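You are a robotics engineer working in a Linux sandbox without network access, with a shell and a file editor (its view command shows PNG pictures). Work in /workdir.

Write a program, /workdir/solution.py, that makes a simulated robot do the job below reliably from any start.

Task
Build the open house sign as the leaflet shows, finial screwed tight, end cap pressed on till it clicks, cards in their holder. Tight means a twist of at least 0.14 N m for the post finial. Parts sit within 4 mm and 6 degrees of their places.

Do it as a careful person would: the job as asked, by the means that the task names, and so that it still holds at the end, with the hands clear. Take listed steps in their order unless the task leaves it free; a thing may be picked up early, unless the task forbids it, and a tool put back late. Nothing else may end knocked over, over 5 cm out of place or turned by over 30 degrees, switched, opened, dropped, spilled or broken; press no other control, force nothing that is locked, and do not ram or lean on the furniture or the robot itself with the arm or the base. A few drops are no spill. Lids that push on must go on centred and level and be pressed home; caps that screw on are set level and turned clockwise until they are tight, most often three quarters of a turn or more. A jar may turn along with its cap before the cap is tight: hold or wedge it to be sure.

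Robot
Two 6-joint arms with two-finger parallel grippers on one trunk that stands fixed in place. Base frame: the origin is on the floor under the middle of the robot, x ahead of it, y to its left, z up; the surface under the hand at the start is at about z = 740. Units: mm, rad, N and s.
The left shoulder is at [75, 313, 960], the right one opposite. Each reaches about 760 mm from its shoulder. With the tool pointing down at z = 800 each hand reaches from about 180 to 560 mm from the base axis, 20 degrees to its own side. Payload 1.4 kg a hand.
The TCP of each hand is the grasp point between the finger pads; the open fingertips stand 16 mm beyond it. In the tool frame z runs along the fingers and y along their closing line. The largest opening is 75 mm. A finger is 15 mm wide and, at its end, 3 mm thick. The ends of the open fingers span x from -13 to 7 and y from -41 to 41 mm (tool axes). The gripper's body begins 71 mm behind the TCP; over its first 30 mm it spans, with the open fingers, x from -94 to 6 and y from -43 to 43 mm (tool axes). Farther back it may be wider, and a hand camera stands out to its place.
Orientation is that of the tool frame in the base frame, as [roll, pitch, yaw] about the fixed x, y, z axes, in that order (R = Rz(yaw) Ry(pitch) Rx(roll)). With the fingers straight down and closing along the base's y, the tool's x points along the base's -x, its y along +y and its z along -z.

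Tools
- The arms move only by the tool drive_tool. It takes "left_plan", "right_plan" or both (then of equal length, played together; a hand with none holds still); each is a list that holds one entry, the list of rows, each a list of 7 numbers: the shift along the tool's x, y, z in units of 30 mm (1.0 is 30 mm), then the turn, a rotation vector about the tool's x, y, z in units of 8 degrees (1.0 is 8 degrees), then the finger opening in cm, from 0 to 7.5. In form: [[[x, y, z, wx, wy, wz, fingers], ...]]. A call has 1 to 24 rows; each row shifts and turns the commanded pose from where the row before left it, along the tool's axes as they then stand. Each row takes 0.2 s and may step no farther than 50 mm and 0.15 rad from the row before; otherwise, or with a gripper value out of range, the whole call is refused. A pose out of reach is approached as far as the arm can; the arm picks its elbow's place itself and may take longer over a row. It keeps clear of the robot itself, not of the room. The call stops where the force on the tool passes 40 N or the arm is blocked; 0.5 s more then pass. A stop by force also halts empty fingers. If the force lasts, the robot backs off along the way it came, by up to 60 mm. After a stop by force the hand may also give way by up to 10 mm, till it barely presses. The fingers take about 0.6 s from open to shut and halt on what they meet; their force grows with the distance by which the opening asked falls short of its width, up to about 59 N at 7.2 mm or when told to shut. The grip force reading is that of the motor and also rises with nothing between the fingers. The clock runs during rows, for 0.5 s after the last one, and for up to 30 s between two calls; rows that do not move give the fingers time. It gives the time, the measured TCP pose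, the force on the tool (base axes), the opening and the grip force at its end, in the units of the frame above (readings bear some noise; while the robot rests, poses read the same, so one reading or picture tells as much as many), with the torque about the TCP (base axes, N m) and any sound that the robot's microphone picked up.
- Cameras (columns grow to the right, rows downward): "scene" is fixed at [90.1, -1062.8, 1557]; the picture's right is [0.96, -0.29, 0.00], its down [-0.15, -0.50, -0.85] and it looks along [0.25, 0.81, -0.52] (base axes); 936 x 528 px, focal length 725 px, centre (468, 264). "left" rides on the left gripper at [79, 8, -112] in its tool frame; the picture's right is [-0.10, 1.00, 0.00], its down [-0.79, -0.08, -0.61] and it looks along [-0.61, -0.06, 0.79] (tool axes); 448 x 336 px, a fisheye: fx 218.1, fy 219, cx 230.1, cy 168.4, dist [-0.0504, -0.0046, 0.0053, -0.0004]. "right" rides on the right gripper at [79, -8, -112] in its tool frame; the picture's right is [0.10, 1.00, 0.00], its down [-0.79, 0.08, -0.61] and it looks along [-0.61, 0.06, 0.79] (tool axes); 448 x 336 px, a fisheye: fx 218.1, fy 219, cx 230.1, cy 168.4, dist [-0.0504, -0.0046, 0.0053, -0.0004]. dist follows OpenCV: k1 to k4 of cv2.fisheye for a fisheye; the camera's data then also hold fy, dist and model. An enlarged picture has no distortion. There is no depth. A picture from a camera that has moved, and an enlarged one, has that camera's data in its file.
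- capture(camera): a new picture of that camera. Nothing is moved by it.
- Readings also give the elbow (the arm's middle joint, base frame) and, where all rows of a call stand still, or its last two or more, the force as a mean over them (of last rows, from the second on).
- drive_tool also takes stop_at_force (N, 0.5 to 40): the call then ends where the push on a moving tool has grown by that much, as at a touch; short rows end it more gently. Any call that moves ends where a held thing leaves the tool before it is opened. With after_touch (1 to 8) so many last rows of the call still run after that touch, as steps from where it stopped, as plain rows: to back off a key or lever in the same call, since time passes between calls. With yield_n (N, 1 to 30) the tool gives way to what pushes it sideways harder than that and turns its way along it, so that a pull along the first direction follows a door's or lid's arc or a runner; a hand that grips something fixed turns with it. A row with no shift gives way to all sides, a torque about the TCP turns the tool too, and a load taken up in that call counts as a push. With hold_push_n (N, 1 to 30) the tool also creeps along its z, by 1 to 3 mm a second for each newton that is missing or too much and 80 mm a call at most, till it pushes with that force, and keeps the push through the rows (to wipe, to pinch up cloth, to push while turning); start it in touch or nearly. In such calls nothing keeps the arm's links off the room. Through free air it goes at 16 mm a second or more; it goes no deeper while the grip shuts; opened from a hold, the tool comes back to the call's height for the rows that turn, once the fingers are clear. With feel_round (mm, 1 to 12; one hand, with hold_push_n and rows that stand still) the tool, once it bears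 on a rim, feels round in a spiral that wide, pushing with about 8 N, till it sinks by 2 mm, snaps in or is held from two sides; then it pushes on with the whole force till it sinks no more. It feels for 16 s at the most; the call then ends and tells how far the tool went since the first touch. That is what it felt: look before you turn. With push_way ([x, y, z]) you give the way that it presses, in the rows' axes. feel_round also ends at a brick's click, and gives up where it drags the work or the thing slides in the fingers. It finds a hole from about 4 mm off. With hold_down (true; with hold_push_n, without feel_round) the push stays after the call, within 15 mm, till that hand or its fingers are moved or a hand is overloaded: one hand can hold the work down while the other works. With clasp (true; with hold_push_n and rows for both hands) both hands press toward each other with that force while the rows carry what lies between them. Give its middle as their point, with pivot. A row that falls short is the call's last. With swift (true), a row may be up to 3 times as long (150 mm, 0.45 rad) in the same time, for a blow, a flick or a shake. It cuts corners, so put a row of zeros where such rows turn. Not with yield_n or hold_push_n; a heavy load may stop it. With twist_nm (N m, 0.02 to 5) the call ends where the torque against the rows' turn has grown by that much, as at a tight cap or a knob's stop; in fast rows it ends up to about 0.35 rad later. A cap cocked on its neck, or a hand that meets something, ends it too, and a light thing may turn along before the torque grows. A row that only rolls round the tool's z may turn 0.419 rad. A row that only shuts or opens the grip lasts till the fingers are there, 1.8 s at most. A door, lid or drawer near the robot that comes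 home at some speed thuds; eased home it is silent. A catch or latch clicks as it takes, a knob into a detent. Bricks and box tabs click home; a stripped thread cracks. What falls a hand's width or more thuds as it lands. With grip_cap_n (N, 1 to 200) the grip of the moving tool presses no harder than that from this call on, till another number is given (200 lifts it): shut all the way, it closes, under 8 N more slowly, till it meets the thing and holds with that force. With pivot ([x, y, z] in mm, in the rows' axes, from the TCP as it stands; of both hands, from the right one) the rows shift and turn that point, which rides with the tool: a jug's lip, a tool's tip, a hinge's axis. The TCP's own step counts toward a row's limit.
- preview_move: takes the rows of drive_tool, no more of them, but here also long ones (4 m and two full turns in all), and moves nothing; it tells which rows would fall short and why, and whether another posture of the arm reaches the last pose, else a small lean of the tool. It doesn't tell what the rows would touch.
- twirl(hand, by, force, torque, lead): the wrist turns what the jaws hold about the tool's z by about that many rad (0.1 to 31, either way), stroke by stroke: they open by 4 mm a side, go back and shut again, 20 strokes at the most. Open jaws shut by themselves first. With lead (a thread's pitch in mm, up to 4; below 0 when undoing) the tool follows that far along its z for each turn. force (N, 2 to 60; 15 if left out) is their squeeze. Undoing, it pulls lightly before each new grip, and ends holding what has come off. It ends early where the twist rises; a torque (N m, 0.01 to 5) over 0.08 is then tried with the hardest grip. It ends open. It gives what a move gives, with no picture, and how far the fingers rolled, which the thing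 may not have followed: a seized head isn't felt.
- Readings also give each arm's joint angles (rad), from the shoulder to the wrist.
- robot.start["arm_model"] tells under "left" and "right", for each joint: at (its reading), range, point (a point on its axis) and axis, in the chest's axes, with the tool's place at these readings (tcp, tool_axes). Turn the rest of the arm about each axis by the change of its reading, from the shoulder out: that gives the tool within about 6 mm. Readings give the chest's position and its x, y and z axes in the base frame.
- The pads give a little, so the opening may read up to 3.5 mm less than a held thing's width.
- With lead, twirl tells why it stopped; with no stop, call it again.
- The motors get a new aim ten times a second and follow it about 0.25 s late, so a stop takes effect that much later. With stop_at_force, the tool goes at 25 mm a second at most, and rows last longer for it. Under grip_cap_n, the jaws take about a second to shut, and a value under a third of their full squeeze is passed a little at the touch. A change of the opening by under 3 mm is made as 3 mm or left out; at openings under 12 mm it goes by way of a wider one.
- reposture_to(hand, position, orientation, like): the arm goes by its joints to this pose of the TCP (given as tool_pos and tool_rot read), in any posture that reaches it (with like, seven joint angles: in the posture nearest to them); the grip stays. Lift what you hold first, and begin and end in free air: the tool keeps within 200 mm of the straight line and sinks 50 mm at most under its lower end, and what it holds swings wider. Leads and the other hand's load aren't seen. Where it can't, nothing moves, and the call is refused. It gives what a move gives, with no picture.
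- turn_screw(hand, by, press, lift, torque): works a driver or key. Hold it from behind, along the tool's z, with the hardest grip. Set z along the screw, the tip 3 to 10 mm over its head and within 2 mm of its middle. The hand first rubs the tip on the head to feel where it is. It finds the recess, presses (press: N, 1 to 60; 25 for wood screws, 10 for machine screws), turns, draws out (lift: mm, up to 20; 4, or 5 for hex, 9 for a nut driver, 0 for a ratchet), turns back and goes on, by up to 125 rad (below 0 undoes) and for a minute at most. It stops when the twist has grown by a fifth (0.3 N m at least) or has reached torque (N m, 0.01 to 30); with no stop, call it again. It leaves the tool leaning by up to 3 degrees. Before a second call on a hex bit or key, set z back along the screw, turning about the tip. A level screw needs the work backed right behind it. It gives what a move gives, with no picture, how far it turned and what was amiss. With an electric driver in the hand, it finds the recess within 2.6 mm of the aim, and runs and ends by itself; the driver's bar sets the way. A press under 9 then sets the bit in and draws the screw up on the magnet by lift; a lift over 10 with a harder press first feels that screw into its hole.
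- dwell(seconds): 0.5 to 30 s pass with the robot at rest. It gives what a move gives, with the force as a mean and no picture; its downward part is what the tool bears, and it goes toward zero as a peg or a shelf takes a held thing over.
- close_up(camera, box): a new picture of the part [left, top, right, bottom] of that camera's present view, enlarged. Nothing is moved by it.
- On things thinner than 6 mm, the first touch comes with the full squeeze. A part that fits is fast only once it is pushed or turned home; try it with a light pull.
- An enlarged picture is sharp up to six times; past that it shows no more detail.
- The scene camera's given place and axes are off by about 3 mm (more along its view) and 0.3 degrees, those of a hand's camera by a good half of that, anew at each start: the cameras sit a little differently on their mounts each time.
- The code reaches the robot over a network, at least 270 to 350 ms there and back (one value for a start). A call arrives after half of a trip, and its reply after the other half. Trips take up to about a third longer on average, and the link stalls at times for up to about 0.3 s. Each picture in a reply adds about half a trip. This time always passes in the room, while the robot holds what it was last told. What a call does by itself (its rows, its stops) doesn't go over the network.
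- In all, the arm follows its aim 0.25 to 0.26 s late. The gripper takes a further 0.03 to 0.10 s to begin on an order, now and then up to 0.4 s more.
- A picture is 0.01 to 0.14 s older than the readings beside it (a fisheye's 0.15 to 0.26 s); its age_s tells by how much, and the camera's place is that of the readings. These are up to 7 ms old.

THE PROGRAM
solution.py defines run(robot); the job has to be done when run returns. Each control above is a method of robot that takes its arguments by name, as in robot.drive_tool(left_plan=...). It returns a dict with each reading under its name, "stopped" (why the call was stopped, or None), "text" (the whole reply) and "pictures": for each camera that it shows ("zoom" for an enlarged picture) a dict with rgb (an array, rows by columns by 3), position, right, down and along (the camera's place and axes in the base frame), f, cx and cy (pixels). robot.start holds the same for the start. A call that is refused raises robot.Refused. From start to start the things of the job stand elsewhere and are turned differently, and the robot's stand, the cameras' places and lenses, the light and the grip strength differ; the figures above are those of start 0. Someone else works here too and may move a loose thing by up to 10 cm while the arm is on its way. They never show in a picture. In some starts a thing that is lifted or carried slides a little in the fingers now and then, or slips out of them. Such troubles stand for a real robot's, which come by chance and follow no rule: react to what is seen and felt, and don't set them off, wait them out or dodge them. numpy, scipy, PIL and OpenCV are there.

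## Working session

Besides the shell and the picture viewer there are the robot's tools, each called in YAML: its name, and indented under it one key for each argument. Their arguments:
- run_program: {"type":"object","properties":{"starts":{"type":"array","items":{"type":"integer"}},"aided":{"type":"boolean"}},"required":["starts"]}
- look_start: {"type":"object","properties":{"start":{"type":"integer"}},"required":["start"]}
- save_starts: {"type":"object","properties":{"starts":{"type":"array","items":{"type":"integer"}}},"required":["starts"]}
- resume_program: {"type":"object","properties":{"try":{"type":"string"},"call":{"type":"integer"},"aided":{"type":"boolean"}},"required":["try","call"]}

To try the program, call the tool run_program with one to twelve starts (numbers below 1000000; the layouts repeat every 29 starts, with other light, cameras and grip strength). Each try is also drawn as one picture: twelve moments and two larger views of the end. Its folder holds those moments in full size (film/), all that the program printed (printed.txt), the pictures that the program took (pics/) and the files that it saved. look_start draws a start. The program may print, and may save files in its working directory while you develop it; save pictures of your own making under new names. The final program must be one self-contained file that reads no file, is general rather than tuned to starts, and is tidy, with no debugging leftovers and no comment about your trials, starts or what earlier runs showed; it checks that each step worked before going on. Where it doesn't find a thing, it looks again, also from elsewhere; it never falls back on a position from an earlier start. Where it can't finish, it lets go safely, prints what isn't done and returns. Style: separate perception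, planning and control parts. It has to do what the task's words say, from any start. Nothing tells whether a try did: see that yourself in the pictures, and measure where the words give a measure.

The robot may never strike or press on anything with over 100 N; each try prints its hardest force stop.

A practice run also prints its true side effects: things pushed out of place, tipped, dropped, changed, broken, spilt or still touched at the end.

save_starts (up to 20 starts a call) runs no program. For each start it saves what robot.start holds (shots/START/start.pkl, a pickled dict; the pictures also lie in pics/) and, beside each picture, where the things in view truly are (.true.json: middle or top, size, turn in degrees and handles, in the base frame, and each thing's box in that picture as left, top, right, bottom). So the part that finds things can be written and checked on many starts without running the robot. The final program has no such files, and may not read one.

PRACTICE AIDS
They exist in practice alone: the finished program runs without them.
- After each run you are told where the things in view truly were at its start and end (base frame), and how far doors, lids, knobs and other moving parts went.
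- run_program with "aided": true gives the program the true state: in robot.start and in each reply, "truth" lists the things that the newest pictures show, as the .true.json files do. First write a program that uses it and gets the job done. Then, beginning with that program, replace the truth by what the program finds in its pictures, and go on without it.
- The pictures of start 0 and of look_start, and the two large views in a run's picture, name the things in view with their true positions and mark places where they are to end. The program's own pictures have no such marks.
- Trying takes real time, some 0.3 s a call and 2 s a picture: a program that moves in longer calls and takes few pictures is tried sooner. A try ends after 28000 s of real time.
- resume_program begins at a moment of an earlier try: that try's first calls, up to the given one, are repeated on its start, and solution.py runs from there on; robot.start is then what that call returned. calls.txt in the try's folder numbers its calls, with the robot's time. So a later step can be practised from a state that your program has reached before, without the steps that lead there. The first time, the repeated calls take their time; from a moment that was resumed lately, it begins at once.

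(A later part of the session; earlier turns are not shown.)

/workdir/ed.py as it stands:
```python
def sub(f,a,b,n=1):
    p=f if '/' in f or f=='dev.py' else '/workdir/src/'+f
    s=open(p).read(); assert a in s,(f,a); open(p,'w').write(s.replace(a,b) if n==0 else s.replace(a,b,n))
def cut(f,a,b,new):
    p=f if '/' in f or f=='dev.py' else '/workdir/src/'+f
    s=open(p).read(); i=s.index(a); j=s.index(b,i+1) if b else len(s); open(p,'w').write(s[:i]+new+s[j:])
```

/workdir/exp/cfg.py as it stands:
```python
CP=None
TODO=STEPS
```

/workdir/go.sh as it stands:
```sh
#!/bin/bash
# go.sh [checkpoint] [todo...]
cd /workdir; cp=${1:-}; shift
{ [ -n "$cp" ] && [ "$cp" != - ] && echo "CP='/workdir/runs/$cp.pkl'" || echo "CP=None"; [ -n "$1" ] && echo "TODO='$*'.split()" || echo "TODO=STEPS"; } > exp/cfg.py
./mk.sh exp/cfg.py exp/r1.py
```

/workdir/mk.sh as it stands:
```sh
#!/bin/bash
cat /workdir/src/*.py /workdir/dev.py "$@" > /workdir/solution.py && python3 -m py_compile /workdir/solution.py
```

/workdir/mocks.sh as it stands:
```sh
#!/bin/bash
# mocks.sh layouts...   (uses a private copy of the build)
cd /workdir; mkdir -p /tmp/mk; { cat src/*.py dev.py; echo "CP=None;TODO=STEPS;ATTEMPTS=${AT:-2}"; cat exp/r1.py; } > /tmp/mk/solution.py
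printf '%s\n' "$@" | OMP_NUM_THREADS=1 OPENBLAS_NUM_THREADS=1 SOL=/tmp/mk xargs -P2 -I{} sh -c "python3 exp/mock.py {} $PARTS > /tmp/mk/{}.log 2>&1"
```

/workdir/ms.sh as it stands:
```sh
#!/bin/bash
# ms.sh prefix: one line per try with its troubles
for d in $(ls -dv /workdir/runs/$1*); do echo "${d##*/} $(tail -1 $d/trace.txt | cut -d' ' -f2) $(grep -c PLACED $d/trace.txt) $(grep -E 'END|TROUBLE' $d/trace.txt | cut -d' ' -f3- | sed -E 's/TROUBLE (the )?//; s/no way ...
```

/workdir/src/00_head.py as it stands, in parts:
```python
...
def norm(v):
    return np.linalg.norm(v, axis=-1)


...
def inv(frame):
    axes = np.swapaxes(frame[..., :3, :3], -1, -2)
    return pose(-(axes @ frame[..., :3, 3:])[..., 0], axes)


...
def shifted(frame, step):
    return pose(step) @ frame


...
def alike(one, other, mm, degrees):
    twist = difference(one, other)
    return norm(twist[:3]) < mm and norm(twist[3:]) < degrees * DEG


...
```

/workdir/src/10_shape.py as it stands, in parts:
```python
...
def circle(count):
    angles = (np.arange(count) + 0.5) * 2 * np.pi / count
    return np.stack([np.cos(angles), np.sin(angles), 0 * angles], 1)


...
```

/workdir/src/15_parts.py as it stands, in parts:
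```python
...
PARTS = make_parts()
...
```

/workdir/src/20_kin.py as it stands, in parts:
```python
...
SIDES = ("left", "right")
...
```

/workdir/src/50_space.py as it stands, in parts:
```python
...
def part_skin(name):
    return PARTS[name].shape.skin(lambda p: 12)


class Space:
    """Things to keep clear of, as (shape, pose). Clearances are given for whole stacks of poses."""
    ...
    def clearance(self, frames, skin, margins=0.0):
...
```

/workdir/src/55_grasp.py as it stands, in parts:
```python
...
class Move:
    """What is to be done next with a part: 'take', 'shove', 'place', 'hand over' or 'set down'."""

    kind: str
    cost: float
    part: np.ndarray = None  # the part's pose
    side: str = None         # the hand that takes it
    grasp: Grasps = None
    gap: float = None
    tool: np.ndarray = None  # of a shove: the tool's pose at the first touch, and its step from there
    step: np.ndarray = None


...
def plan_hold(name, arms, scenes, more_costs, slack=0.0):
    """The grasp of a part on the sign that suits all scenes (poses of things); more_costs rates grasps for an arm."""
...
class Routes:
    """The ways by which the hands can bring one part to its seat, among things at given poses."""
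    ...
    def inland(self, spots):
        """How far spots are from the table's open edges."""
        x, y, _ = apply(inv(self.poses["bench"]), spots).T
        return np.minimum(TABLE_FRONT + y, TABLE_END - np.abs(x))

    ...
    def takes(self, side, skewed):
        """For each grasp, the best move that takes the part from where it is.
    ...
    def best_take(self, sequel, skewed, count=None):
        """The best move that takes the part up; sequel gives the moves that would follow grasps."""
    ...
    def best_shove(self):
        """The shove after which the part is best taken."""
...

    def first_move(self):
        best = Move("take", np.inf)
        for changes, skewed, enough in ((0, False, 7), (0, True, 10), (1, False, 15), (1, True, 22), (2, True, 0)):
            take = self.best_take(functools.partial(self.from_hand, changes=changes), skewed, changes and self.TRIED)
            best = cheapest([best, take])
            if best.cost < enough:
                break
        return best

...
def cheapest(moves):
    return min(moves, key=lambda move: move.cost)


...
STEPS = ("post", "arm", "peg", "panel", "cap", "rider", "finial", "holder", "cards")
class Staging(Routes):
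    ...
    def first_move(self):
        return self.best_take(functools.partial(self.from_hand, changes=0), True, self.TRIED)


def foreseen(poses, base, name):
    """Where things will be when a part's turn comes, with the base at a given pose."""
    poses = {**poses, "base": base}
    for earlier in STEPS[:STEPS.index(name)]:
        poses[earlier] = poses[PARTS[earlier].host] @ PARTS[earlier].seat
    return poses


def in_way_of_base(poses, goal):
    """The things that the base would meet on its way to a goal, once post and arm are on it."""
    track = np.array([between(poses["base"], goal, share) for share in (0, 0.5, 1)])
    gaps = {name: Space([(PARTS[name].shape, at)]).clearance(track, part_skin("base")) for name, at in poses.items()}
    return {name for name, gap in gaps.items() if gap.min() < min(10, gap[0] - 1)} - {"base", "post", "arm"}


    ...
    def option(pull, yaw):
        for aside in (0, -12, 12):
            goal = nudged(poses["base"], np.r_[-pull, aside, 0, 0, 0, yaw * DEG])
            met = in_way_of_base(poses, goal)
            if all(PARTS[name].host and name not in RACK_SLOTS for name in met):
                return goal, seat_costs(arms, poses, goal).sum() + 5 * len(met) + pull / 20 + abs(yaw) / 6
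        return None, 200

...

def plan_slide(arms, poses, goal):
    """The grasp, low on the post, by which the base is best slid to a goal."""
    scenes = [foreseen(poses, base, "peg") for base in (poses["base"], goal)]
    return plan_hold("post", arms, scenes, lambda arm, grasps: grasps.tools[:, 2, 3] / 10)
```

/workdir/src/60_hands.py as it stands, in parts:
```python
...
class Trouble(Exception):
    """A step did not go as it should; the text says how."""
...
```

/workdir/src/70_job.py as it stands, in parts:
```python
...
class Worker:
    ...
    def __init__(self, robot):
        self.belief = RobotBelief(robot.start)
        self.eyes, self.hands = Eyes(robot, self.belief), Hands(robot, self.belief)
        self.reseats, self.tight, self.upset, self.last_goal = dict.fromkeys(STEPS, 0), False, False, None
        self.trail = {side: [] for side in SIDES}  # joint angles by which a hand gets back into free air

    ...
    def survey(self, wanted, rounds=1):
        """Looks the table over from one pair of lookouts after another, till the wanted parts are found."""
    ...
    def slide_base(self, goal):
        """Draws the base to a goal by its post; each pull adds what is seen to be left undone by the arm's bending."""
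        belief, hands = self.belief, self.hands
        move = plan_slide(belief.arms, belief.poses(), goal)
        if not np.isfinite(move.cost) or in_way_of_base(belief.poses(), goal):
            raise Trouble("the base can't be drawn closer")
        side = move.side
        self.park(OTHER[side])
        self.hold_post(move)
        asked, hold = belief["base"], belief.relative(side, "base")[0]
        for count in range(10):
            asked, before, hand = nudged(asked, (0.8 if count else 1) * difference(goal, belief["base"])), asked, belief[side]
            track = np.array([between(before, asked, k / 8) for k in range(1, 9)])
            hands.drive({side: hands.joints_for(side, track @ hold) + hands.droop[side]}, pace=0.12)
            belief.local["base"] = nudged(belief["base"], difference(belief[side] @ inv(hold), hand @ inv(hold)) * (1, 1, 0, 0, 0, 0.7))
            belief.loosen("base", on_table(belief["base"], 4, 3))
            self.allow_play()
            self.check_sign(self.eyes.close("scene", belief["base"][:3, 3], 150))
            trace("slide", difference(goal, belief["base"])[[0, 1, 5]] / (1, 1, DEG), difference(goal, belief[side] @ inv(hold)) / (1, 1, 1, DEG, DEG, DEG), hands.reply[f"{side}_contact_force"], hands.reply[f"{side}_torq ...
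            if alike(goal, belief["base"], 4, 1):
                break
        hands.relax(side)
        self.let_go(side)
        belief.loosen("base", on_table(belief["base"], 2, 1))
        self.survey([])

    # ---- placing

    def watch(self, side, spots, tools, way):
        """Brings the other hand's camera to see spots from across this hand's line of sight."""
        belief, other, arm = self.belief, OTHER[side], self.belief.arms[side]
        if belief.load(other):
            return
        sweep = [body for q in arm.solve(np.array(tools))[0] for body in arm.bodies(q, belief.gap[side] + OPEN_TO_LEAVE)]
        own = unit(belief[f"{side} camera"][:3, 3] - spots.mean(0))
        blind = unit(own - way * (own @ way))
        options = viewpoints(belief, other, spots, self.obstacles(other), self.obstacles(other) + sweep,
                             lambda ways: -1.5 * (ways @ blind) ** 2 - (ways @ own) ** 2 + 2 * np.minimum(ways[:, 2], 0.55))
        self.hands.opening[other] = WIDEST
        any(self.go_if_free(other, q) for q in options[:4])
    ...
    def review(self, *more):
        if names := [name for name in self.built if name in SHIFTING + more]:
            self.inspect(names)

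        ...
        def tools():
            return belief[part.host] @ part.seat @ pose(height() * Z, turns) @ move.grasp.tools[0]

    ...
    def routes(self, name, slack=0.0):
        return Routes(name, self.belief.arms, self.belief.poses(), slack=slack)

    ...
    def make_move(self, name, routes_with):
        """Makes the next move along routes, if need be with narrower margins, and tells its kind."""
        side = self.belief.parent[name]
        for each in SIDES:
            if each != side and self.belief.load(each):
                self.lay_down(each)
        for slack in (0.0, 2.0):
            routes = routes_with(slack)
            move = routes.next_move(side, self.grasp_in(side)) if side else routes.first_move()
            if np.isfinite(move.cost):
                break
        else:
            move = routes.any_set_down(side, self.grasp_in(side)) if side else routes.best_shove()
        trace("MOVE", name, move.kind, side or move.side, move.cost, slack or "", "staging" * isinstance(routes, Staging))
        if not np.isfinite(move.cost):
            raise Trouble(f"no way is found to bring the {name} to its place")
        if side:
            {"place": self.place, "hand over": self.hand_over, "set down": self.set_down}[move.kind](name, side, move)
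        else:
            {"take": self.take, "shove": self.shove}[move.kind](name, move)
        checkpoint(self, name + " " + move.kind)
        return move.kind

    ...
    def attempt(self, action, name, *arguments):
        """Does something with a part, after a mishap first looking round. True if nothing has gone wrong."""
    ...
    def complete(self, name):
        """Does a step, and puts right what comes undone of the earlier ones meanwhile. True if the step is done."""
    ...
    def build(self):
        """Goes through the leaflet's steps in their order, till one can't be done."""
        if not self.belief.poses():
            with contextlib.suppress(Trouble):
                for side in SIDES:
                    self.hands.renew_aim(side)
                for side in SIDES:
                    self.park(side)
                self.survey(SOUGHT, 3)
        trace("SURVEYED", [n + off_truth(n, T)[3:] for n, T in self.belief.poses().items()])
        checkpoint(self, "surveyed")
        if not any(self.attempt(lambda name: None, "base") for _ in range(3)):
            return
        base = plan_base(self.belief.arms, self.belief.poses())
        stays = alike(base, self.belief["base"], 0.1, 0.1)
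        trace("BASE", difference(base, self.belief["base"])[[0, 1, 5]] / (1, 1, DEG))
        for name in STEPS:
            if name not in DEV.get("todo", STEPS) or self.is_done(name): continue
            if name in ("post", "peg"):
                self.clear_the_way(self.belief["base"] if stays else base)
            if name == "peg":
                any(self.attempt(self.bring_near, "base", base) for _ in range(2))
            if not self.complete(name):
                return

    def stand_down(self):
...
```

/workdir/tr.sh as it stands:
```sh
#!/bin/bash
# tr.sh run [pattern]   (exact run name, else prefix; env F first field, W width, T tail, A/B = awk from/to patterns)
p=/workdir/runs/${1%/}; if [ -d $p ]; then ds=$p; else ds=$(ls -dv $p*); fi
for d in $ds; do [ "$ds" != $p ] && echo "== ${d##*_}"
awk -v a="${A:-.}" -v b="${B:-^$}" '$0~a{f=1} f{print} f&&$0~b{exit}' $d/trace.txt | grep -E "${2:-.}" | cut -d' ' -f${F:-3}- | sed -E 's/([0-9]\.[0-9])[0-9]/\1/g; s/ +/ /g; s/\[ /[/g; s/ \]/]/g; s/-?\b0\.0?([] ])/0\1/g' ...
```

```bash
cd /workdir && cat > /tmp/e.py <<'E'
from ed import *
g='src/55_grasp.py'; j='src/70_job.py'
sub(g,'''    """What is to be done next with a part: 'take', 'shove', 'place', 'hand over' or 'set down'."""

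    kind: str
    cost: float
    part: np.ndarray = None  # the part's pose
''','''    """What is to be done next for a part: 'take', 'shove', 'sidestep', 'place', 'hand over' or 'set down'."""

    kind: str
    cost: float
    part: np.ndarray = None  # the part's pose; of a sidestep, the base's
''')
sub(g,'''    def first_move(self):
        best = Move("take", np.inf)
''','''    def last_resort(self):
        """A move after which a part can be taken that now can't."""
        return cheapest([self.best_shove(), plan_sidestep(self)])

    def first_move(self):
        best = Move("take", np.inf)
''')
sub(g,'''        return self.best_take(functools.partial(self.from_hand, changes=0), True, self.TRIED)

''','''        return self.best_take(functools.partial(self.from_hand, changes=0), True, self.TRIED)

    def last_resort(self):
        return self.best_shove()

''')
sub(g,'''def in_way_of_base(poses, goal):
    """The things that the base would meet on its way to a goal, once post and arm are on it."""''','''def in_way_of_base(poses, goal, riding=STEPS[:2]):
    """The things that the base would meet on its way to a goal, once some parts ride on it."""''')
sub(g,'''- {"base", "post", "arm"}''','''- {"base", *riding}''')
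cut(g,'def plan_slide(',None,'''def plan_sidestep(routes):
    """A slide of the base, for the time of one step, after which the sign no longer bars the routes of a part."""
    name, poses, options = routes.name, routes.poses, []
    riding = STEPS[:STEPS.index(name)]
    on_base = Space([(PARTS["base"].shape, poses["base"])]).clearance(shifted(poses[name], -8 * Z)[None], part_skin(name))[0] < -3
    for step in (*50 * circle(12), *85 * circle(12)) if riding and not on_base else ():
        goal = shifted(poses["base"], step)
        if routes.inland(goal[:3, 3]) > 160 and not in_way_of_base(poses, goal, riding):
            then = Routes(name, routes.arms, foreseen(poses, goal, name))
            options.append((min(cheapest(then.takes(side, True)).cost for side in SIDES) + 6 + norm(step) / 25, then))
    for cost, then in sorted(options, key=lambda option: option[0])[:4]:
        if np.isfinite(cost) and np.isfinite(then.first_move().cost + plan_slide(then.arms, poses, then.poses["base"], riding).cost):
            return Move("sidestep", cost, then.poses["base"])
    return Move("sidestep", np.inf)


def plan_slide(arms, poses, goal, riding):
    """The grasp, low on the post, by which the base is best slid to a goal."""
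    there = {**poses, **{name: goal @ inv(poses["base"]) @ poses[name] for name in ("base", *riding)}}
    return plan_hold("post", arms, [poses, there], lambda arm, grasps: grasps.tools[:, 2, 3] / 10)


''')
sub(j,'''        move = plan_slide(belief.arms, belief.poses(), goal)
        if not np.isfinite(move.cost) or in_way_of_base(belief.poses(), goal):
            raise Trouble("the base can't be drawn closer")''','''        move = plan_slide(belief.arms, belief.poses(), goal, self.built)
        if not np.isfinite(move.cost) or in_way_of_base(belief.poses(), goal, self.built):
            raise Trouble("the base can't be slid")''')
sub(j,'''        self.survey([])

    # ---- placing''','''        self.survey([])

    def sidestep(self, name, move):
        if self.base_home is None:
            self.base_home = self.belief["base"]
        self.slide_base(move.part)

    def slide_back(self, name):
        self.slide_base(self.base_home)
        if not alike(self.base_home, self.belief[name], 7, 3):
            raise Trouble("the base isn't back in its place")
        self.base_home = None
        self.review()

    # ---- placing''')
sub(j,'''        self.trail = {side''','''        self.base_home = None  # where the base belongs, while it is slid aside
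        self.trail = {side''')
sub(j,'else routes.best_shove()','else routes.last_resort()')
sub(j,'''{"take": self.take, "shove": self.shove}''','''{"take": self.take, "shove": self.shove, "sidestep": self.sidestep}''')
sub(j,'''            if not self.complete(name):
                return
''','''            done = self.complete(name)
            for _ in range(3):
                if self.base_home is not None:
                    self.attempt(self.slide_back, "base")
            if not (done and self.complete(name)):
                return
''')
E
PYTHONPATH=/workdir python3 /tmp/e.py && time ./mocks.sh 22 21 && ./ms.sh mock2[12]; ./tr.sh mock22 'MOVE|BASE|slide|TROUBLE|END'
```

```text
mock21 215s 9 END undone [] true |
mock22 177s 9 4 NOWAY rider|cap isn't seen on the sign|END undone [] true |
BASE [-42. 0 21.]
MOVE rider shove None inf 2.0 staging
TROUBLE no way is found to bring the rider to its place
MOVE rider shove None inf 2.0 staging
TROUBLE no way is found to bring the rider to its place
MOVE post take right 10.1 
MOVE post hand over right 7.9 
MOVE post place left 0 
MOVE arm take right 6.3 
MOVE arm place right 0.6 
MOVE rider shove None inf 2.0 staging
TROUBLE no way is found to bring the rider to its place
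MOVE rider shove None inf 2.0 staging
TROUBLE no way is found to bring the rider to its place
slide [-0.5 -0.9 0] [-0.5 -0.9 0 -0.2 0 0] [0.4, -0.5, 0.2] [-0.0, -0.0, 0] 27.7 off 41mm 21deg
MOVE peg take right 13.4 
MOVE peg place right 8.1 
MOVE panel take right 5.6 
MOVE panel place right 3.8 
MOVE cap take right 9.3 
MOVE cap place right 5.8 
TROUBLE the cap isn't seen on the sign
MOVE rider sidestep None 11.6 2.0 
slide [0.9 0.2 0.2] [0.9 0.2 -0.3 0 -0.1 0.2] [0.4, -0.5, 0.2] [-0.0, -0.0, 0] 27.5 off 74mm 21deg
MOVE rider take right 6.8 
MOVE rider place right 1.1 
slide [0.5 0.2 0] [0.5 0.2 -0.2 0 -0.1 0] [0.4, -0.5, 0.2] [-0.0, -0.0, 0] 27.6 off 41mm 21deg
MOVE finial take right 7.9 
MOVE finial place right 4.5 
MOVE holder take right 14.5 
MOVE holder set down right 13.0 
MOVE holder take left 6.9 
MOVE holder place left 4.2 
MOVE cards take left 9.1 
MOVE cards place left 3.7 
END undone [] true 
real	3m36.142s
user	6m11.121s
sys	0m11.629s
```

```bash
cd /workdir && ./go.sh - && cp -r src old/src_044
```

```text
(no output)
```

run_program:
  starts: [13,15,16,17,18,19,20,21,22,23,25,27]
  aided: true

```text
start 13: the program ran to its end; ended at 2163 s after 1355 calls; force stops 0; side effects: none; picture: runs/045_start13/film.png
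truly, at the start (base frame, mm): sign post middle [325.0, -69.0, 754.0], turned -100.0 degrees; sign arm middle [390.0, -427.0, 754.0], turned -89.0 degrees; brass locking peg middle [386.0, -174.0, 760.0], turned 23.0 degrees; hanging sign panel middle [544.0, 104.0, 806.0], turned -73.0 degrees; rider strip middle [496.0, 116.0, 764.0], turned -73.0 degrees; card holder middle [661.0, -282.0, 754.0], turned 116.0 degrees; sales card pack middle [696.0, 20.0, 765.0], turned 43.0 degrees; arm end cap middle [525.0, -394.0, 749.0], turned -81.0 degrees; post finial middle [286.0, -324.0, 755.0], turned -150.0 degrees; sign base middle [520.0, -225.0, 768.0], turned -90.0 degrees; sign parts rack middle [504.0, 91.0, 749.0], turned -73.0 degrees
truly, at the end (base frame, mm): sign post middle [511.0, -139.0, 858.0], turned -93.0 degrees; sign arm middle [505.0, -225.0, 908.0], turned 97.0 degrees; brass locking peg middle [513.0, -116.0, 919.0], turned 149.0 degrees; hanging sign panel middle [503.0, -238.0, 863.0], turned -94.0 degrees; rider strip middle [503.0, -242.0, 929.0], turned -94.0 degrees; card holder middle [445.0, -159.0, 771.0], turned 87.0 degrees; sales card pack middle [446.0, -159.0, 786.0], turned 87.0 degrees; arm end cap middle [496.0, -350.0, 904.0], turned 177.0 degrees; post finial middle [511.0, -140.0, 973.0], turned 169.0 degrees
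truly, parts that move: back door lever turns from 0 (shut) to 40 (open) degrees: -0 at the start, -0 to -0 on the way, -0 at the end
At the arm: a move was stopped: stopped in row 5 (right hand): the held thing left the tool; the commanded pose is now the measured one.
At the base: the sign isn't where it was.
At the rider: the rider isn't where it should lie.
At the rider: the rider isn't where it should lie.

start 15: the program ran to its end; ended at 1954 s after 1284 calls; force stops 0; side effects: none; picture: runs/045_start15/film.png
truly, at the start (base frame, mm): sign post middle [281.0, 187.0, 754.0], turned -95.0 degrees; sign arm middle [340.0, -146.0, 754.0], turned -95.0 degrees; brass locking peg middle [406.0, 198.0, 760.0], turned -159.0 degrees; hanging sign panel middle [598.0, 309.0, 806.0], turned -110.0 degrees; rider strip middle [567.0, 348.0, 764.0], turned -110.0 degrees; card holder middle [421.0, -337.0, 754.0], turned -170.0 degrees; sales card pack middle [356.0, 435.0, 765.0], turned -31.0 degrees; arm end cap middle [513.0, -216.0, 749.0], turned -72.0 degrees; post finial middle [582.0, -268.0, 755.0], turned 122.0 degrees; sign parts rack middle [558.0, 323.0, 749.0], turned -110.0 degrees; sign base middle [470.0, 25.0, 768.0], turned -90.0 degrees
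truly, at the end (base frame, mm): sign post middle [494.0, 109.0, 858.0], turned 90.0 degrees; sign arm middle [493.0, 23.0, 908.0], turned 77.0 degrees; brass locking peg middle [494.0, 133.0, 919.0], turned 171.0 degrees; hanging sign panel middle [493.0, 7.0, 863.0], turned -90.0 degrees; rider strip middle [493.0, 5.0, 929.0], turned -91.0 degrees; card holder middle [388.0, 106.0, 754.0], turned -92.0 degrees; sales card pack middle [356.0, 435.0, 765.0], turned -31.0 degrees; arm end cap middle [492.0, -102.0, 904.0], turned 177.0 degrees; post finial middle [493.0, 108.0, 973.0], turned 165.0 degrees
At the post: a move was stopped: stopped in row 6 (left hand): the held thing left the tool; the commanded pose is now the measured one.
At the holder: a move was stopped: stopped in row 6 (left hand): the held thing left the tool; the commanded pose is now the measured one.
At the holder: the right hand met something.
At the holder: the right hand met something.
At the holder: the right hand met something.
At the holder: the right hand met something.
At the holder: the right hand met something.
At the holder: the right hand met something.

start 16: the program ran to its end; ended at 2589 s after 1558 calls; force stops 0; side effects: none; picture: runs/045_start16/film.png
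truly, at the start (base frame, mm): sign post middle [382.0, 73.0, 754.0], turned -99.0 degrees; sign arm middle [322.0, -207.0, 754.0], turned -74.0 degrees; brass locking peg middle [435.0, 275.0, 760.0], turned -133.0 degrees; hanging sign panel middle [603.0, 224.0, 806.0], turned -88.0 degrees; rider strip middle [560.0, 248.0, 764.0], turned -88.0 degrees; card holder middle [712.0, -56.0, 754.0], turned 141.0 degrees; sales card pack middle [464.0, 137.0, 765.0], turned 98.0 degrees; arm end cap middle [563.0, -286.0, 749.0], turned 9.0 degrees; post finial middle [466.0, -344.0, 755.0], turned -70.0 degrees; sign base middle [520.0, -75.0, 768.0], turned -90.0 degrees; sign parts rack middle [561.0, 222.0, 749.0], turned -88.0 degrees
truly, at the end (base frame, mm): sign post middle [511.0, 4.0, 858.0], turned 85.0 degrees; sign arm middle [502.0, -83.0, 907.0], turned 84.0 degrees; brass locking peg middle [514.0, 25.0, 919.0], turned -115.0 degrees; hanging sign panel middle [500.0, -101.0, 862.0], turned -96.0 degrees; rider strip middle [500.0, -102.0, 929.0], turned -96.0 degrees; card holder middle [742.0, -12.0, 753.0], turned -141.0 degrees; sales card pack middle [464.0, 137.0, 765.0], turned 98.0 degrees; arm end cap middle [488.0, -208.0, 903.0], turned -4.0 degrees; post finial middle [511.0, 2.0, 973.0], turned 62.0 degrees
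At the holder: no way is found to bring the holder to its place.
At the holder: no way is found to bring the holder to its place.
At the holder: no way is found to bring the holder to its place.
At the holder: no way is found to bring the holder to its place.
At the finial: the finial has turned too far in the hand.
At the holder: a move was stopped: stopped in row 5 (right hand): the held thing left the tool; the commanded pose is now the measured one.
At the holder: no way is found to bring the holder to its place.
At the holder: no way is found to bring the holder to its place.
At the holder: no way is found to bring the holder to its place.
At the holder: no way is found to bring the holder to its place.
At the holder: no way is found to bring the holder to its place.
At the holder: no way is found to bring the holder to its place.
At the base: the base isn't back in its place.
At the base: the base isn't back in its place.

start 17: the program ran to its end; ended at 1838 s after 1174 calls; force stops 0; side effects: none; picture: runs/045_start17/film.png
truly, at the start (base frame, mm): sign post middle [250.0, 20.0, 754.0], turned -79.0 degrees; sign arm middle [336.0, -200.0, 754.0], turned -78.0 degrees; brass locking peg middle [386.0, 213.0, 760.0], turned -108.0 degrees; hanging sign panel middle [564.0, 251.0, 806.0], turned -112.0 degrees; rider strip middle [535.0, 291.0, 764.0], turned -112.0 degrees; card holder middle [557.0, -361.0, 754.0], turned -36.0 degrees; sales card pack middle [492.0, 307.0, 769.0], turned -112.0 degrees; arm end cap middle [599.0, -60.0, 749.0], turned 150.0 degrees; post finial middle [513.0, -263.0, 755.0], turned -98.0 degrees; sign parts rack middle [525.0, 267.0, 749.0], turned -112.0 degrees; sign base middle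 [470.0, -25.0, 768.0], turned -90.0 degrees
truly, at the end (base frame, mm): sign post middle [496.0, 58.0, 858.0], turned -87.0 degrees; sign arm middle [501.0, -28.0, 908.0], turned 93.0 degrees; brass locking peg middle [494.0, 80.0, 919.0], turned 98.0 degrees; hanging sign panel middle [501.0, -43.0, 863.0], turned -86.0 degrees; rider strip middle [502.0, -44.0, 929.0], turned -87.0 degrees; card holder middle [433.0, 30.0, 771.0], turned 93.0 degrees; sales card pack middle [434.0, 30.0, 786.0], turned 93.0 degrees; arm end cap middle [508.0, -153.0, 904.0], turned 3.0 degrees; post finial middle [496.0, 57.0, 974.0], turned 65.0 degrees
At the arm: the arm isn't where it should lie.
At the arm: the arm is another way round than it seemed.
At the panel: the right arm finds no free way.

start 18: the program ran to its end; ended at 906 s after 576 calls; force stops 0; side effects: none; picture: runs/045_start18/film.png
truly, at the start (base frame, mm): sign post middle [393.0, -63.0, 754.0], turned -136.0 degrees; sign arm middle [234.0, -149.0, 754.0], turned -139.0 degrees; brass locking peg middle [417.0, 98.0, 760.0], turned -94.0 degrees; hanging sign panel middle [645.0, 20.0, 806.0], turned -168.0 degrees; rider strip middle [662.0, 66.0, 764.0], turned -168.0 degrees; card holder middle [264.0, -388.0, 754.0], turned -142.0 degrees; sales card pack middle [686.0, -103.0, 765.0], turned 36.0 degrees; arm end cap middle [254.0, -297.0, 749.0], turned 135.0 degrees; post finial middle [448.0, -322.0, 755.0], turned 1.0 degrees; sign base middle [421.0, -173.0, 768.0], turned -135.0 degrees; sign leaflet middle [447.0, -536.0, 873.0], turned -138.0 degrees; sign parts rack middle [636.0, 61.0, 749.0], turned -168.0 degrees
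truly, at the end (base frame, mm): sign post middle [499.0, -131.0, 857.0], turned 45.0 degrees; sign arm middle [234.0, -149.0, 754.0], turned -139.0 degrees; brass locking peg middle [417.0, 98.0, 760.0], turned -94.0 degrees; hanging sign panel middle [645.0, 20.0, 806.0], turned -168.0 degrees; rider strip middle [662.0, 66.0, 764.0], turned -168.0 degrees; card holder middle [264.0, -388.0, 754.0], turned -142.0 degrees; sales card pack middle [686.0, -103.0, 765.0], turned 36.0 degrees; arm end cap middle [254.0, -297.0, 749.0], turned 135.0 degrees; post finial middle [448.0, -322.0, 755.0], turned 1.0 degrees; sign leaflet middle [447.0, -536.0, 873.0], turned -138.0 degrees
At the post: a move was stopped: stopped in row 20 (right hand): the held thing left the tool; the commanded pose is now the measured one.
At the arm: no way is found to bring the arm to its place.
At the arm: no way is found to bring the arm to its place.
At the arm: no way is found to bring the arm to its place.
At the arm: no way is found to bring the arm to its place.
At the arm: no way is found to bring the arm to its place.
At the arm: no way is found to bring the arm to its place.
At the arm: no way is found to bring the arm to its place.

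start 19: the program ran to its end; ended at 2033 s after 1261 calls; force stops 1, the hardest at 40 N; side effects: none; picture: runs/045_start19/film.png
truly, at the start (base frame, mm): sign post middle [361.0, 27.0, 754.0], turned -90.0 degrees; sign arm middle [378.0, -223.0, 754.0], turned -86.0 degrees; brass locking peg middle [625.0, 23.0, 760.0], turned 174.0 degrees; hanging sign panel middle [536.0, 116.0, 806.0], turned -94.0 degrees; rider strip middle [496.0, 144.0, 764.0], turned -94.0 degrees; card holder middle [545.0, -406.0, 754.0], turned -9.0 degrees; sales card pack middle [683.0, -59.0, 765.0], turned -50.0 degrees; arm end cap middle [599.0, -487.0, 749.0], turned 51.0 degrees; post finial middle [313.0, -276.0, 755.0], turned 157.0 degrees
truly, at the end (base frame, mm): sign post middle [522.0, -96.0, 858.0], turned -101.0 degrees; sign arm middle [504.0, -180.0, 908.0], turned 79.0 degrees; hanging sign panel middle [501.0, -195.0, 863.0], turned -102.0 degrees; rider strip middle [501.0, -197.0, 929.0], turned -102.0 degrees; card holder middle [455.0, -107.0, 771.0], turned 79.0 degrees; sales card pack middle [456.0, -106.0, 786.0], turned -101.0 degrees; arm end cap middle [478.0, -302.0, 904.0], turned -12.0 degrees; post finial middle [522.0, -97.0, 973.0], turned 107.0 degrees
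truly, parts that move: back door lever turns from 0 (shut) to 40 (open) degrees: -0 at the start, -0 to -0 on the way, -0 at the end
At the arm: the right hand met something.
At the holder: a move was stopped: stopped in row 11 (left hand): the force on the tool passed its limit at 40 N (the readings are from after the stop); the commanded pose is now the measured one.
At the holder: the holder has turned too far in the hand.

start 20: the program ran to its end; ended at 1411 s after 907 calls; force stops 0; side effects: none; picture: runs/045_start20/film.png
truly, at the start (base frame, mm): sign post middle [304.0, 153.0, 754.0], turned -70.0 degrees; sign arm middle [294.0, -144.0, 754.0], turned -70.0 degrees; brass locking peg middle [291.0, 323.0, 760.0], turned 160.0 degrees; hanging sign panel middle [479.0, 304.0, 806.0], turned -91.0 degrees; rider strip middle [437.0, 330.0, 764.0], turned -91.0 degrees; card holder middle [476.0, -232.0, 754.0], turned -107.0 degrees; sales card pack middle [614.0, 243.0, 765.0], turned 109.0 degrees; arm end cap middle [414.0, -227.0, 749.0], turned -109.0 degrees; post finial middle [508.0, -340.0, 755.0], turned 93.0 degrees; sign base middle [470.0, 25.0, 768.0], turned -90.0 degrees; sign parts rack middle [437.0, 304.0, 749.0], turned -91.0 degrees
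truly, at the end (base frame, mm): sign post middle [495.0, 109.0, 858.0], turned 90.0 degrees; sign arm middle [493.0, 23.0, 908.0], turned 90.0 degrees; brass locking peg middle [496.0, 132.0, 919.0], turned -38.0 degrees; hanging sign panel middle [493.0, 8.0, 863.0], turned -91.0 degrees; rider strip middle [493.0, 6.0, 929.0], turned -91.0 degrees; card holder middle [431.0, 85.0, 771.0], turned -90.0 degrees; sales card pack middle [431.0, 86.0, 786.0], turned 90.0 degrees; arm end cap middle [491.0, -102.0, 904.0], turned -19.0 degrees; post finial middle [495.0, 108.0, 974.0], turned 18.0 degrees; sign parts rack middle [438.0, 304.0, 749.0], turned -91.0 degrees

start 21: the program ran to its end; ended at 1792 s after 1130 calls; force stops 1, the hardest at 46 N; side effects: none; picture: runs/045_start21/film.png
truly, at the start (base frame, mm): sign post middle [474.0, 27.0, 754.0], turned -135.0 degrees; sign arm middle [294.0, -162.0, 754.0], turned -146.0 degrees; brass locking peg middle [567.0, 133.0, 760.0], turned -2.0 degrees; hanging sign panel middle [681.0, 0.0, 806.0], turned -162.0 degrees; rider strip middle [693.0, 48.0, 764.0], turned -162.0 degrees; card holder middle [235.0, -340.0, 754.0], turned -165.0 degrees; sales card pack middle [404.0, 29.0, 765.0], turned 25.0 degrees; arm end cap middle [630.0, -352.0, 749.0], turned 51.0 degrees; post finial middle [369.0, -388.0, 755.0], turned -161.0 degrees; sign base middle [491.0, -173.0, 768.0], turned -135.0 degrees; sign parts rack middle [668.0, 40.0, 749.0], turned -162.0 degrees; sign leaflet middle [498.0, -584.0, 873.0], turned -133.0 degrees
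truly, at the end (base frame, mm): sign post middle [509.0, -106.0, 858.0], turned -113.0 degrees; sign arm middle [474.0, -185.0, 908.0], turned 67.0 degrees; brass locking peg middle [518.0, -85.0, 919.0], turned 32.0 degrees; hanging sign panel middle [468.0, -198.0, 863.0], turned -113.0 degrees; rider strip middle [467.0, -202.0, 929.0], turned -114.0 degrees; card holder middle [440.0, -104.0, 771.0], turned -113.0 degrees; sales card pack middle [440.0, -103.0, 786.0], turned -113.0 degrees; arm end cap middle [424.0, -299.0, 904.0], turned -21.0 degrees; post finial middle [508.0, -108.0, 973.0], turned -159.0 degrees; sign leaflet middle [497.0, -587.0, 873.0], turned -134.0 degrees
At the post: a move was stopped: stopped in row 12 (left hand): the force on the tool passed its limit at 46 N (the readings are from after the stop); the commanded pose is now the measured one.
At the cap: the cap isn't where it should lie.

start 22: the program ran to its end; ended at 2053 s after 1344 calls; force stops 0; side effects: none; picture: runs/045_start22/film.png
truly, at the start (base frame, mm): sign post middle [477.0, 88.0, 754.0], turned -130.0 degrees; sign arm middle [281.0, -163.0, 754.0], turned -146.0 degrees; brass locking peg middle [609.0, 44.0, 760.0], turned 34.0 degrees; hanging sign panel middle [709.0, -62.0, 806.0], turned -139.0 degrees; rider strip middle [701.0, -13.0, 764.0], turned -139.0 degrees; card holder middle [569.0, -272.0, 754.0], turned -129.0 degrees; sales card pack middle [536.0, 51.0, 765.0], turned -109.0 degrees; arm end cap middle [214.0, -135.0, 749.0], turned -48.0 degrees; post finial middle [340.0, -2.0, 755.0], turned 70.0 degrees; sign base middle [491.0, -173.0, 768.0], turned -135.0 degrees; sign parts rack middle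 [681.0, -30.0, 749.0], turned -139.0 degrees
truly, at the end (base frame, mm): sign post middle [512.0, -105.0, 858.0], turned -111.0 degrees; sign arm middle [482.0, -184.0, 908.0], turned 69.0 degrees; brass locking peg middle [520.0, -82.0, 919.0], turned -166.0 degrees; hanging sign panel middle [476.0, -198.0, 863.0], turned -110.0 degrees; rider strip middle [476.0, -200.0, 929.0], turned -111.0 degrees; card holder middle [444.0, -105.0, 771.0], turned -111.0 degrees; sales card pack middle [445.0, -105.0, 786.0], turned -111.0 degrees; arm end cap middle [438.0, -301.0, 903.0], turned -20.0 degrees; post finial middle [511.0, -106.0, 973.0], turned 114.0 degrees; sign leaflet middle [545.0, -536.0, 873.0], turned -138.0 degrees
At the rider: no way is found to bring the rider to its place.
At the rider: no way is found to bring the rider to its place.
At the rider: no way is found to bring the rider to its place.
At the rider: no way is found to bring the rider to its place.

start 23: the program ran to its end; ended at 1705 s after 1056 calls; force stops 1, the hardest at 45 N; side effects: none; picture: runs/045_start23/film.png
truly, at the start (base frame, mm): sign post middle [364.0, 131.0, 754.0], turned -97.0 degrees; sign arm middle [360.0, -202.0, 754.0], turned -84.0 degrees; brass locking peg middle [483.0, 159.0, 760.0], turned 168.0 degrees; hanging sign panel middle [573.0, 269.0, 806.0], turned -88.0 degrees; rider strip middle [530.0, 293.0, 764.0], turned -88.0 degrees; card holder middle [285.0, -260.0, 754.0], turned 80.0 degrees; sales card pack middle [355.0, 346.0, 765.0], turned 42.0 degrees; arm end cap middle [484.0, -293.0, 749.0], turned 128.0 degrees; post finial middle [566.0, -242.0, 755.0], turned -62.0 degrees; sign parts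 rack middle [531.0, 267.0, 749.0], turned -88.0 degrees; sign base middle [520.0, -25.0, 768.0], turned -90.0 degrees
truly, at the end (base frame, mm): sign post middle [543.0, 58.0, 858.0], turned 91.0 degrees; sign arm middle [543.0, -27.0, 908.0], turned 93.0 degrees; brass locking peg middle [543.0, 82.0, 919.0], turned 144.0 degrees; hanging sign panel middle [543.0, -41.0, 863.0], turned -89.0 degrees; rider strip middle [544.0, -45.0, 929.0], turned -89.0 degrees; card holder middle [480.0, 34.0, 771.0], turned 91.0 degrees; sales card pack middle [480.0, 35.0, 786.0], turned 91.0 degrees; arm end cap middle [544.0, -152.0, 904.0], turned 2.0 degrees; post finial middle [543.0, 57.0, 973.0], turned -171.0 degrees
At the post: the post isn't where it should lie.
At the arm: a move was stopped: stopped in row 6 (right hand): the force on the tool passed its limit at 45 N (the readings are from after the stop); the commanded pose is now the measured one.
At the panel: the panel has turned too far in the hand.

start 25: the program ran to its end; ended at 1729 s after 1121 calls; force stops 0; side effects: none; picture: runs/045_start25/film.png
truly, at the start (base frame, mm): sign post middle [273.0, -102.0, 754.0], turned -84.0 degrees; sign arm middle [325.0, -310.0, 754.0], turned -90.0 degrees; brass locking peg middle [610.0, -55.0, 760.0], turned -86.0 degrees; hanging sign panel middle [483.0, 138.0, 806.0], turned -69.0 degrees; rider strip middle [434.0, 147.0, 764.0], turned -69.0 degrees; card holder middle [484.0, -397.0, 754.0], turned 105.0 degrees; sales card pack middle [617.0, 75.0, 765.0], turned -138.0 degrees; arm end cap middle [379.0, -499.0, 749.0], turned 33.0 degrees; post finial middle [344.0, -126.0, 755.0], turned -103.0 degrees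; sign base middle [470.0, -175.0, 768.0], turned -90.0 degrees; sign parts rack middle [444.0, 123.0, 749.0], turned -69.0 degrees; sign leaflet middle [720.0, -399.0, 873.0], turned -105.0 degrees
truly, at the end (base frame, mm): sign post middle [495.0, -91.0, 858.0], turned -89.0 degrees; sign arm middle [495.0, -177.0, 908.0], turned 90.0 degrees; brass locking peg middle [495.0, -68.0, 919.0], turned -168.0 degrees; hanging sign panel middle [494.0, -191.0, 863.0], turned -90.0 degrees; rider strip middle [495.0, -193.0, 929.0], turned -91.0 degrees; card holder middle [432.0, -116.0, 771.0], turned -89.0 degrees; sales card pack middle [433.0, -116.0, 786.0], turned -89.0 degrees; arm end cap middle [495.0, -302.0, 904.0], turned -2.0 degrees; post finial middle [495.0, -92.0, 974.0], turned 139.0 degrees
truly, parts that move: back door lever turns from 0 (shut) to 40 (open) degrees: -0 at the start, -0 to -0 on the way, -0 at the end
At the peg: the fingers shut to 0 mm on the peg.
At the rider: the rider isn't where it should lie.

start 27: the program ran to its end; ended at 1811 s after 1108 calls; force stops 0; side effects: none; picture: runs/045_start27/film.png
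truly, at the start (base frame, mm): sign post middle [276.0, -91.0, 754.0], turned -91.0 degrees; sign arm middle [358.0, -241.0, 754.0], turned -90.0 degrees; brass locking peg middle [523.0, -335.0, 760.0], turned -155.0 degrees; hanging sign panel middle [515.0, 76.0, 806.0], turned -94.0 degrees; rider strip middle [475.0, 105.0, 764.0], turned -94.0 degrees; card holder middle [499.0, -433.0, 754.0], turned -65.0 degrees; sales card pack middle [693.0, 29.0, 765.0], turned 93.0 degrees; arm end cap middle [423.0, -514.0, 749.0], turned -163.0 degrees; post finial middle [358.0, -565.0, 755.0], turned -103.0 degrees; sign base middle [520.0, -175.0, 768.0], turned -90.0 degrees; sign parts rack middle [473.0, 79.0, 749.0], turned -94.0 degrees
truly, at the end (base frame, mm): sign post middle [523.0, -98.0, 858.0], turned -106.0 degrees; sign arm middle [500.0, -180.0, 908.0], turned 75.0 degrees; hanging sign panel middle [497.0, -192.0, 863.0], turned -106.0 degrees; rider strip middle [495.0, -198.0, 929.0], turned -106.0 degrees; card holder middle [455.0, -104.0, 771.0], turned 74.0 degrees; sales card pack middle [456.0, -103.0, 786.0], turned 74.0 degrees; arm end cap middle [467.0, -300.0, 903.0], turned 162.0 degrees; post finial middle [523.0, -100.0, 973.0], turned 115.0 degrees
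At the holder: the right hand met something.
```

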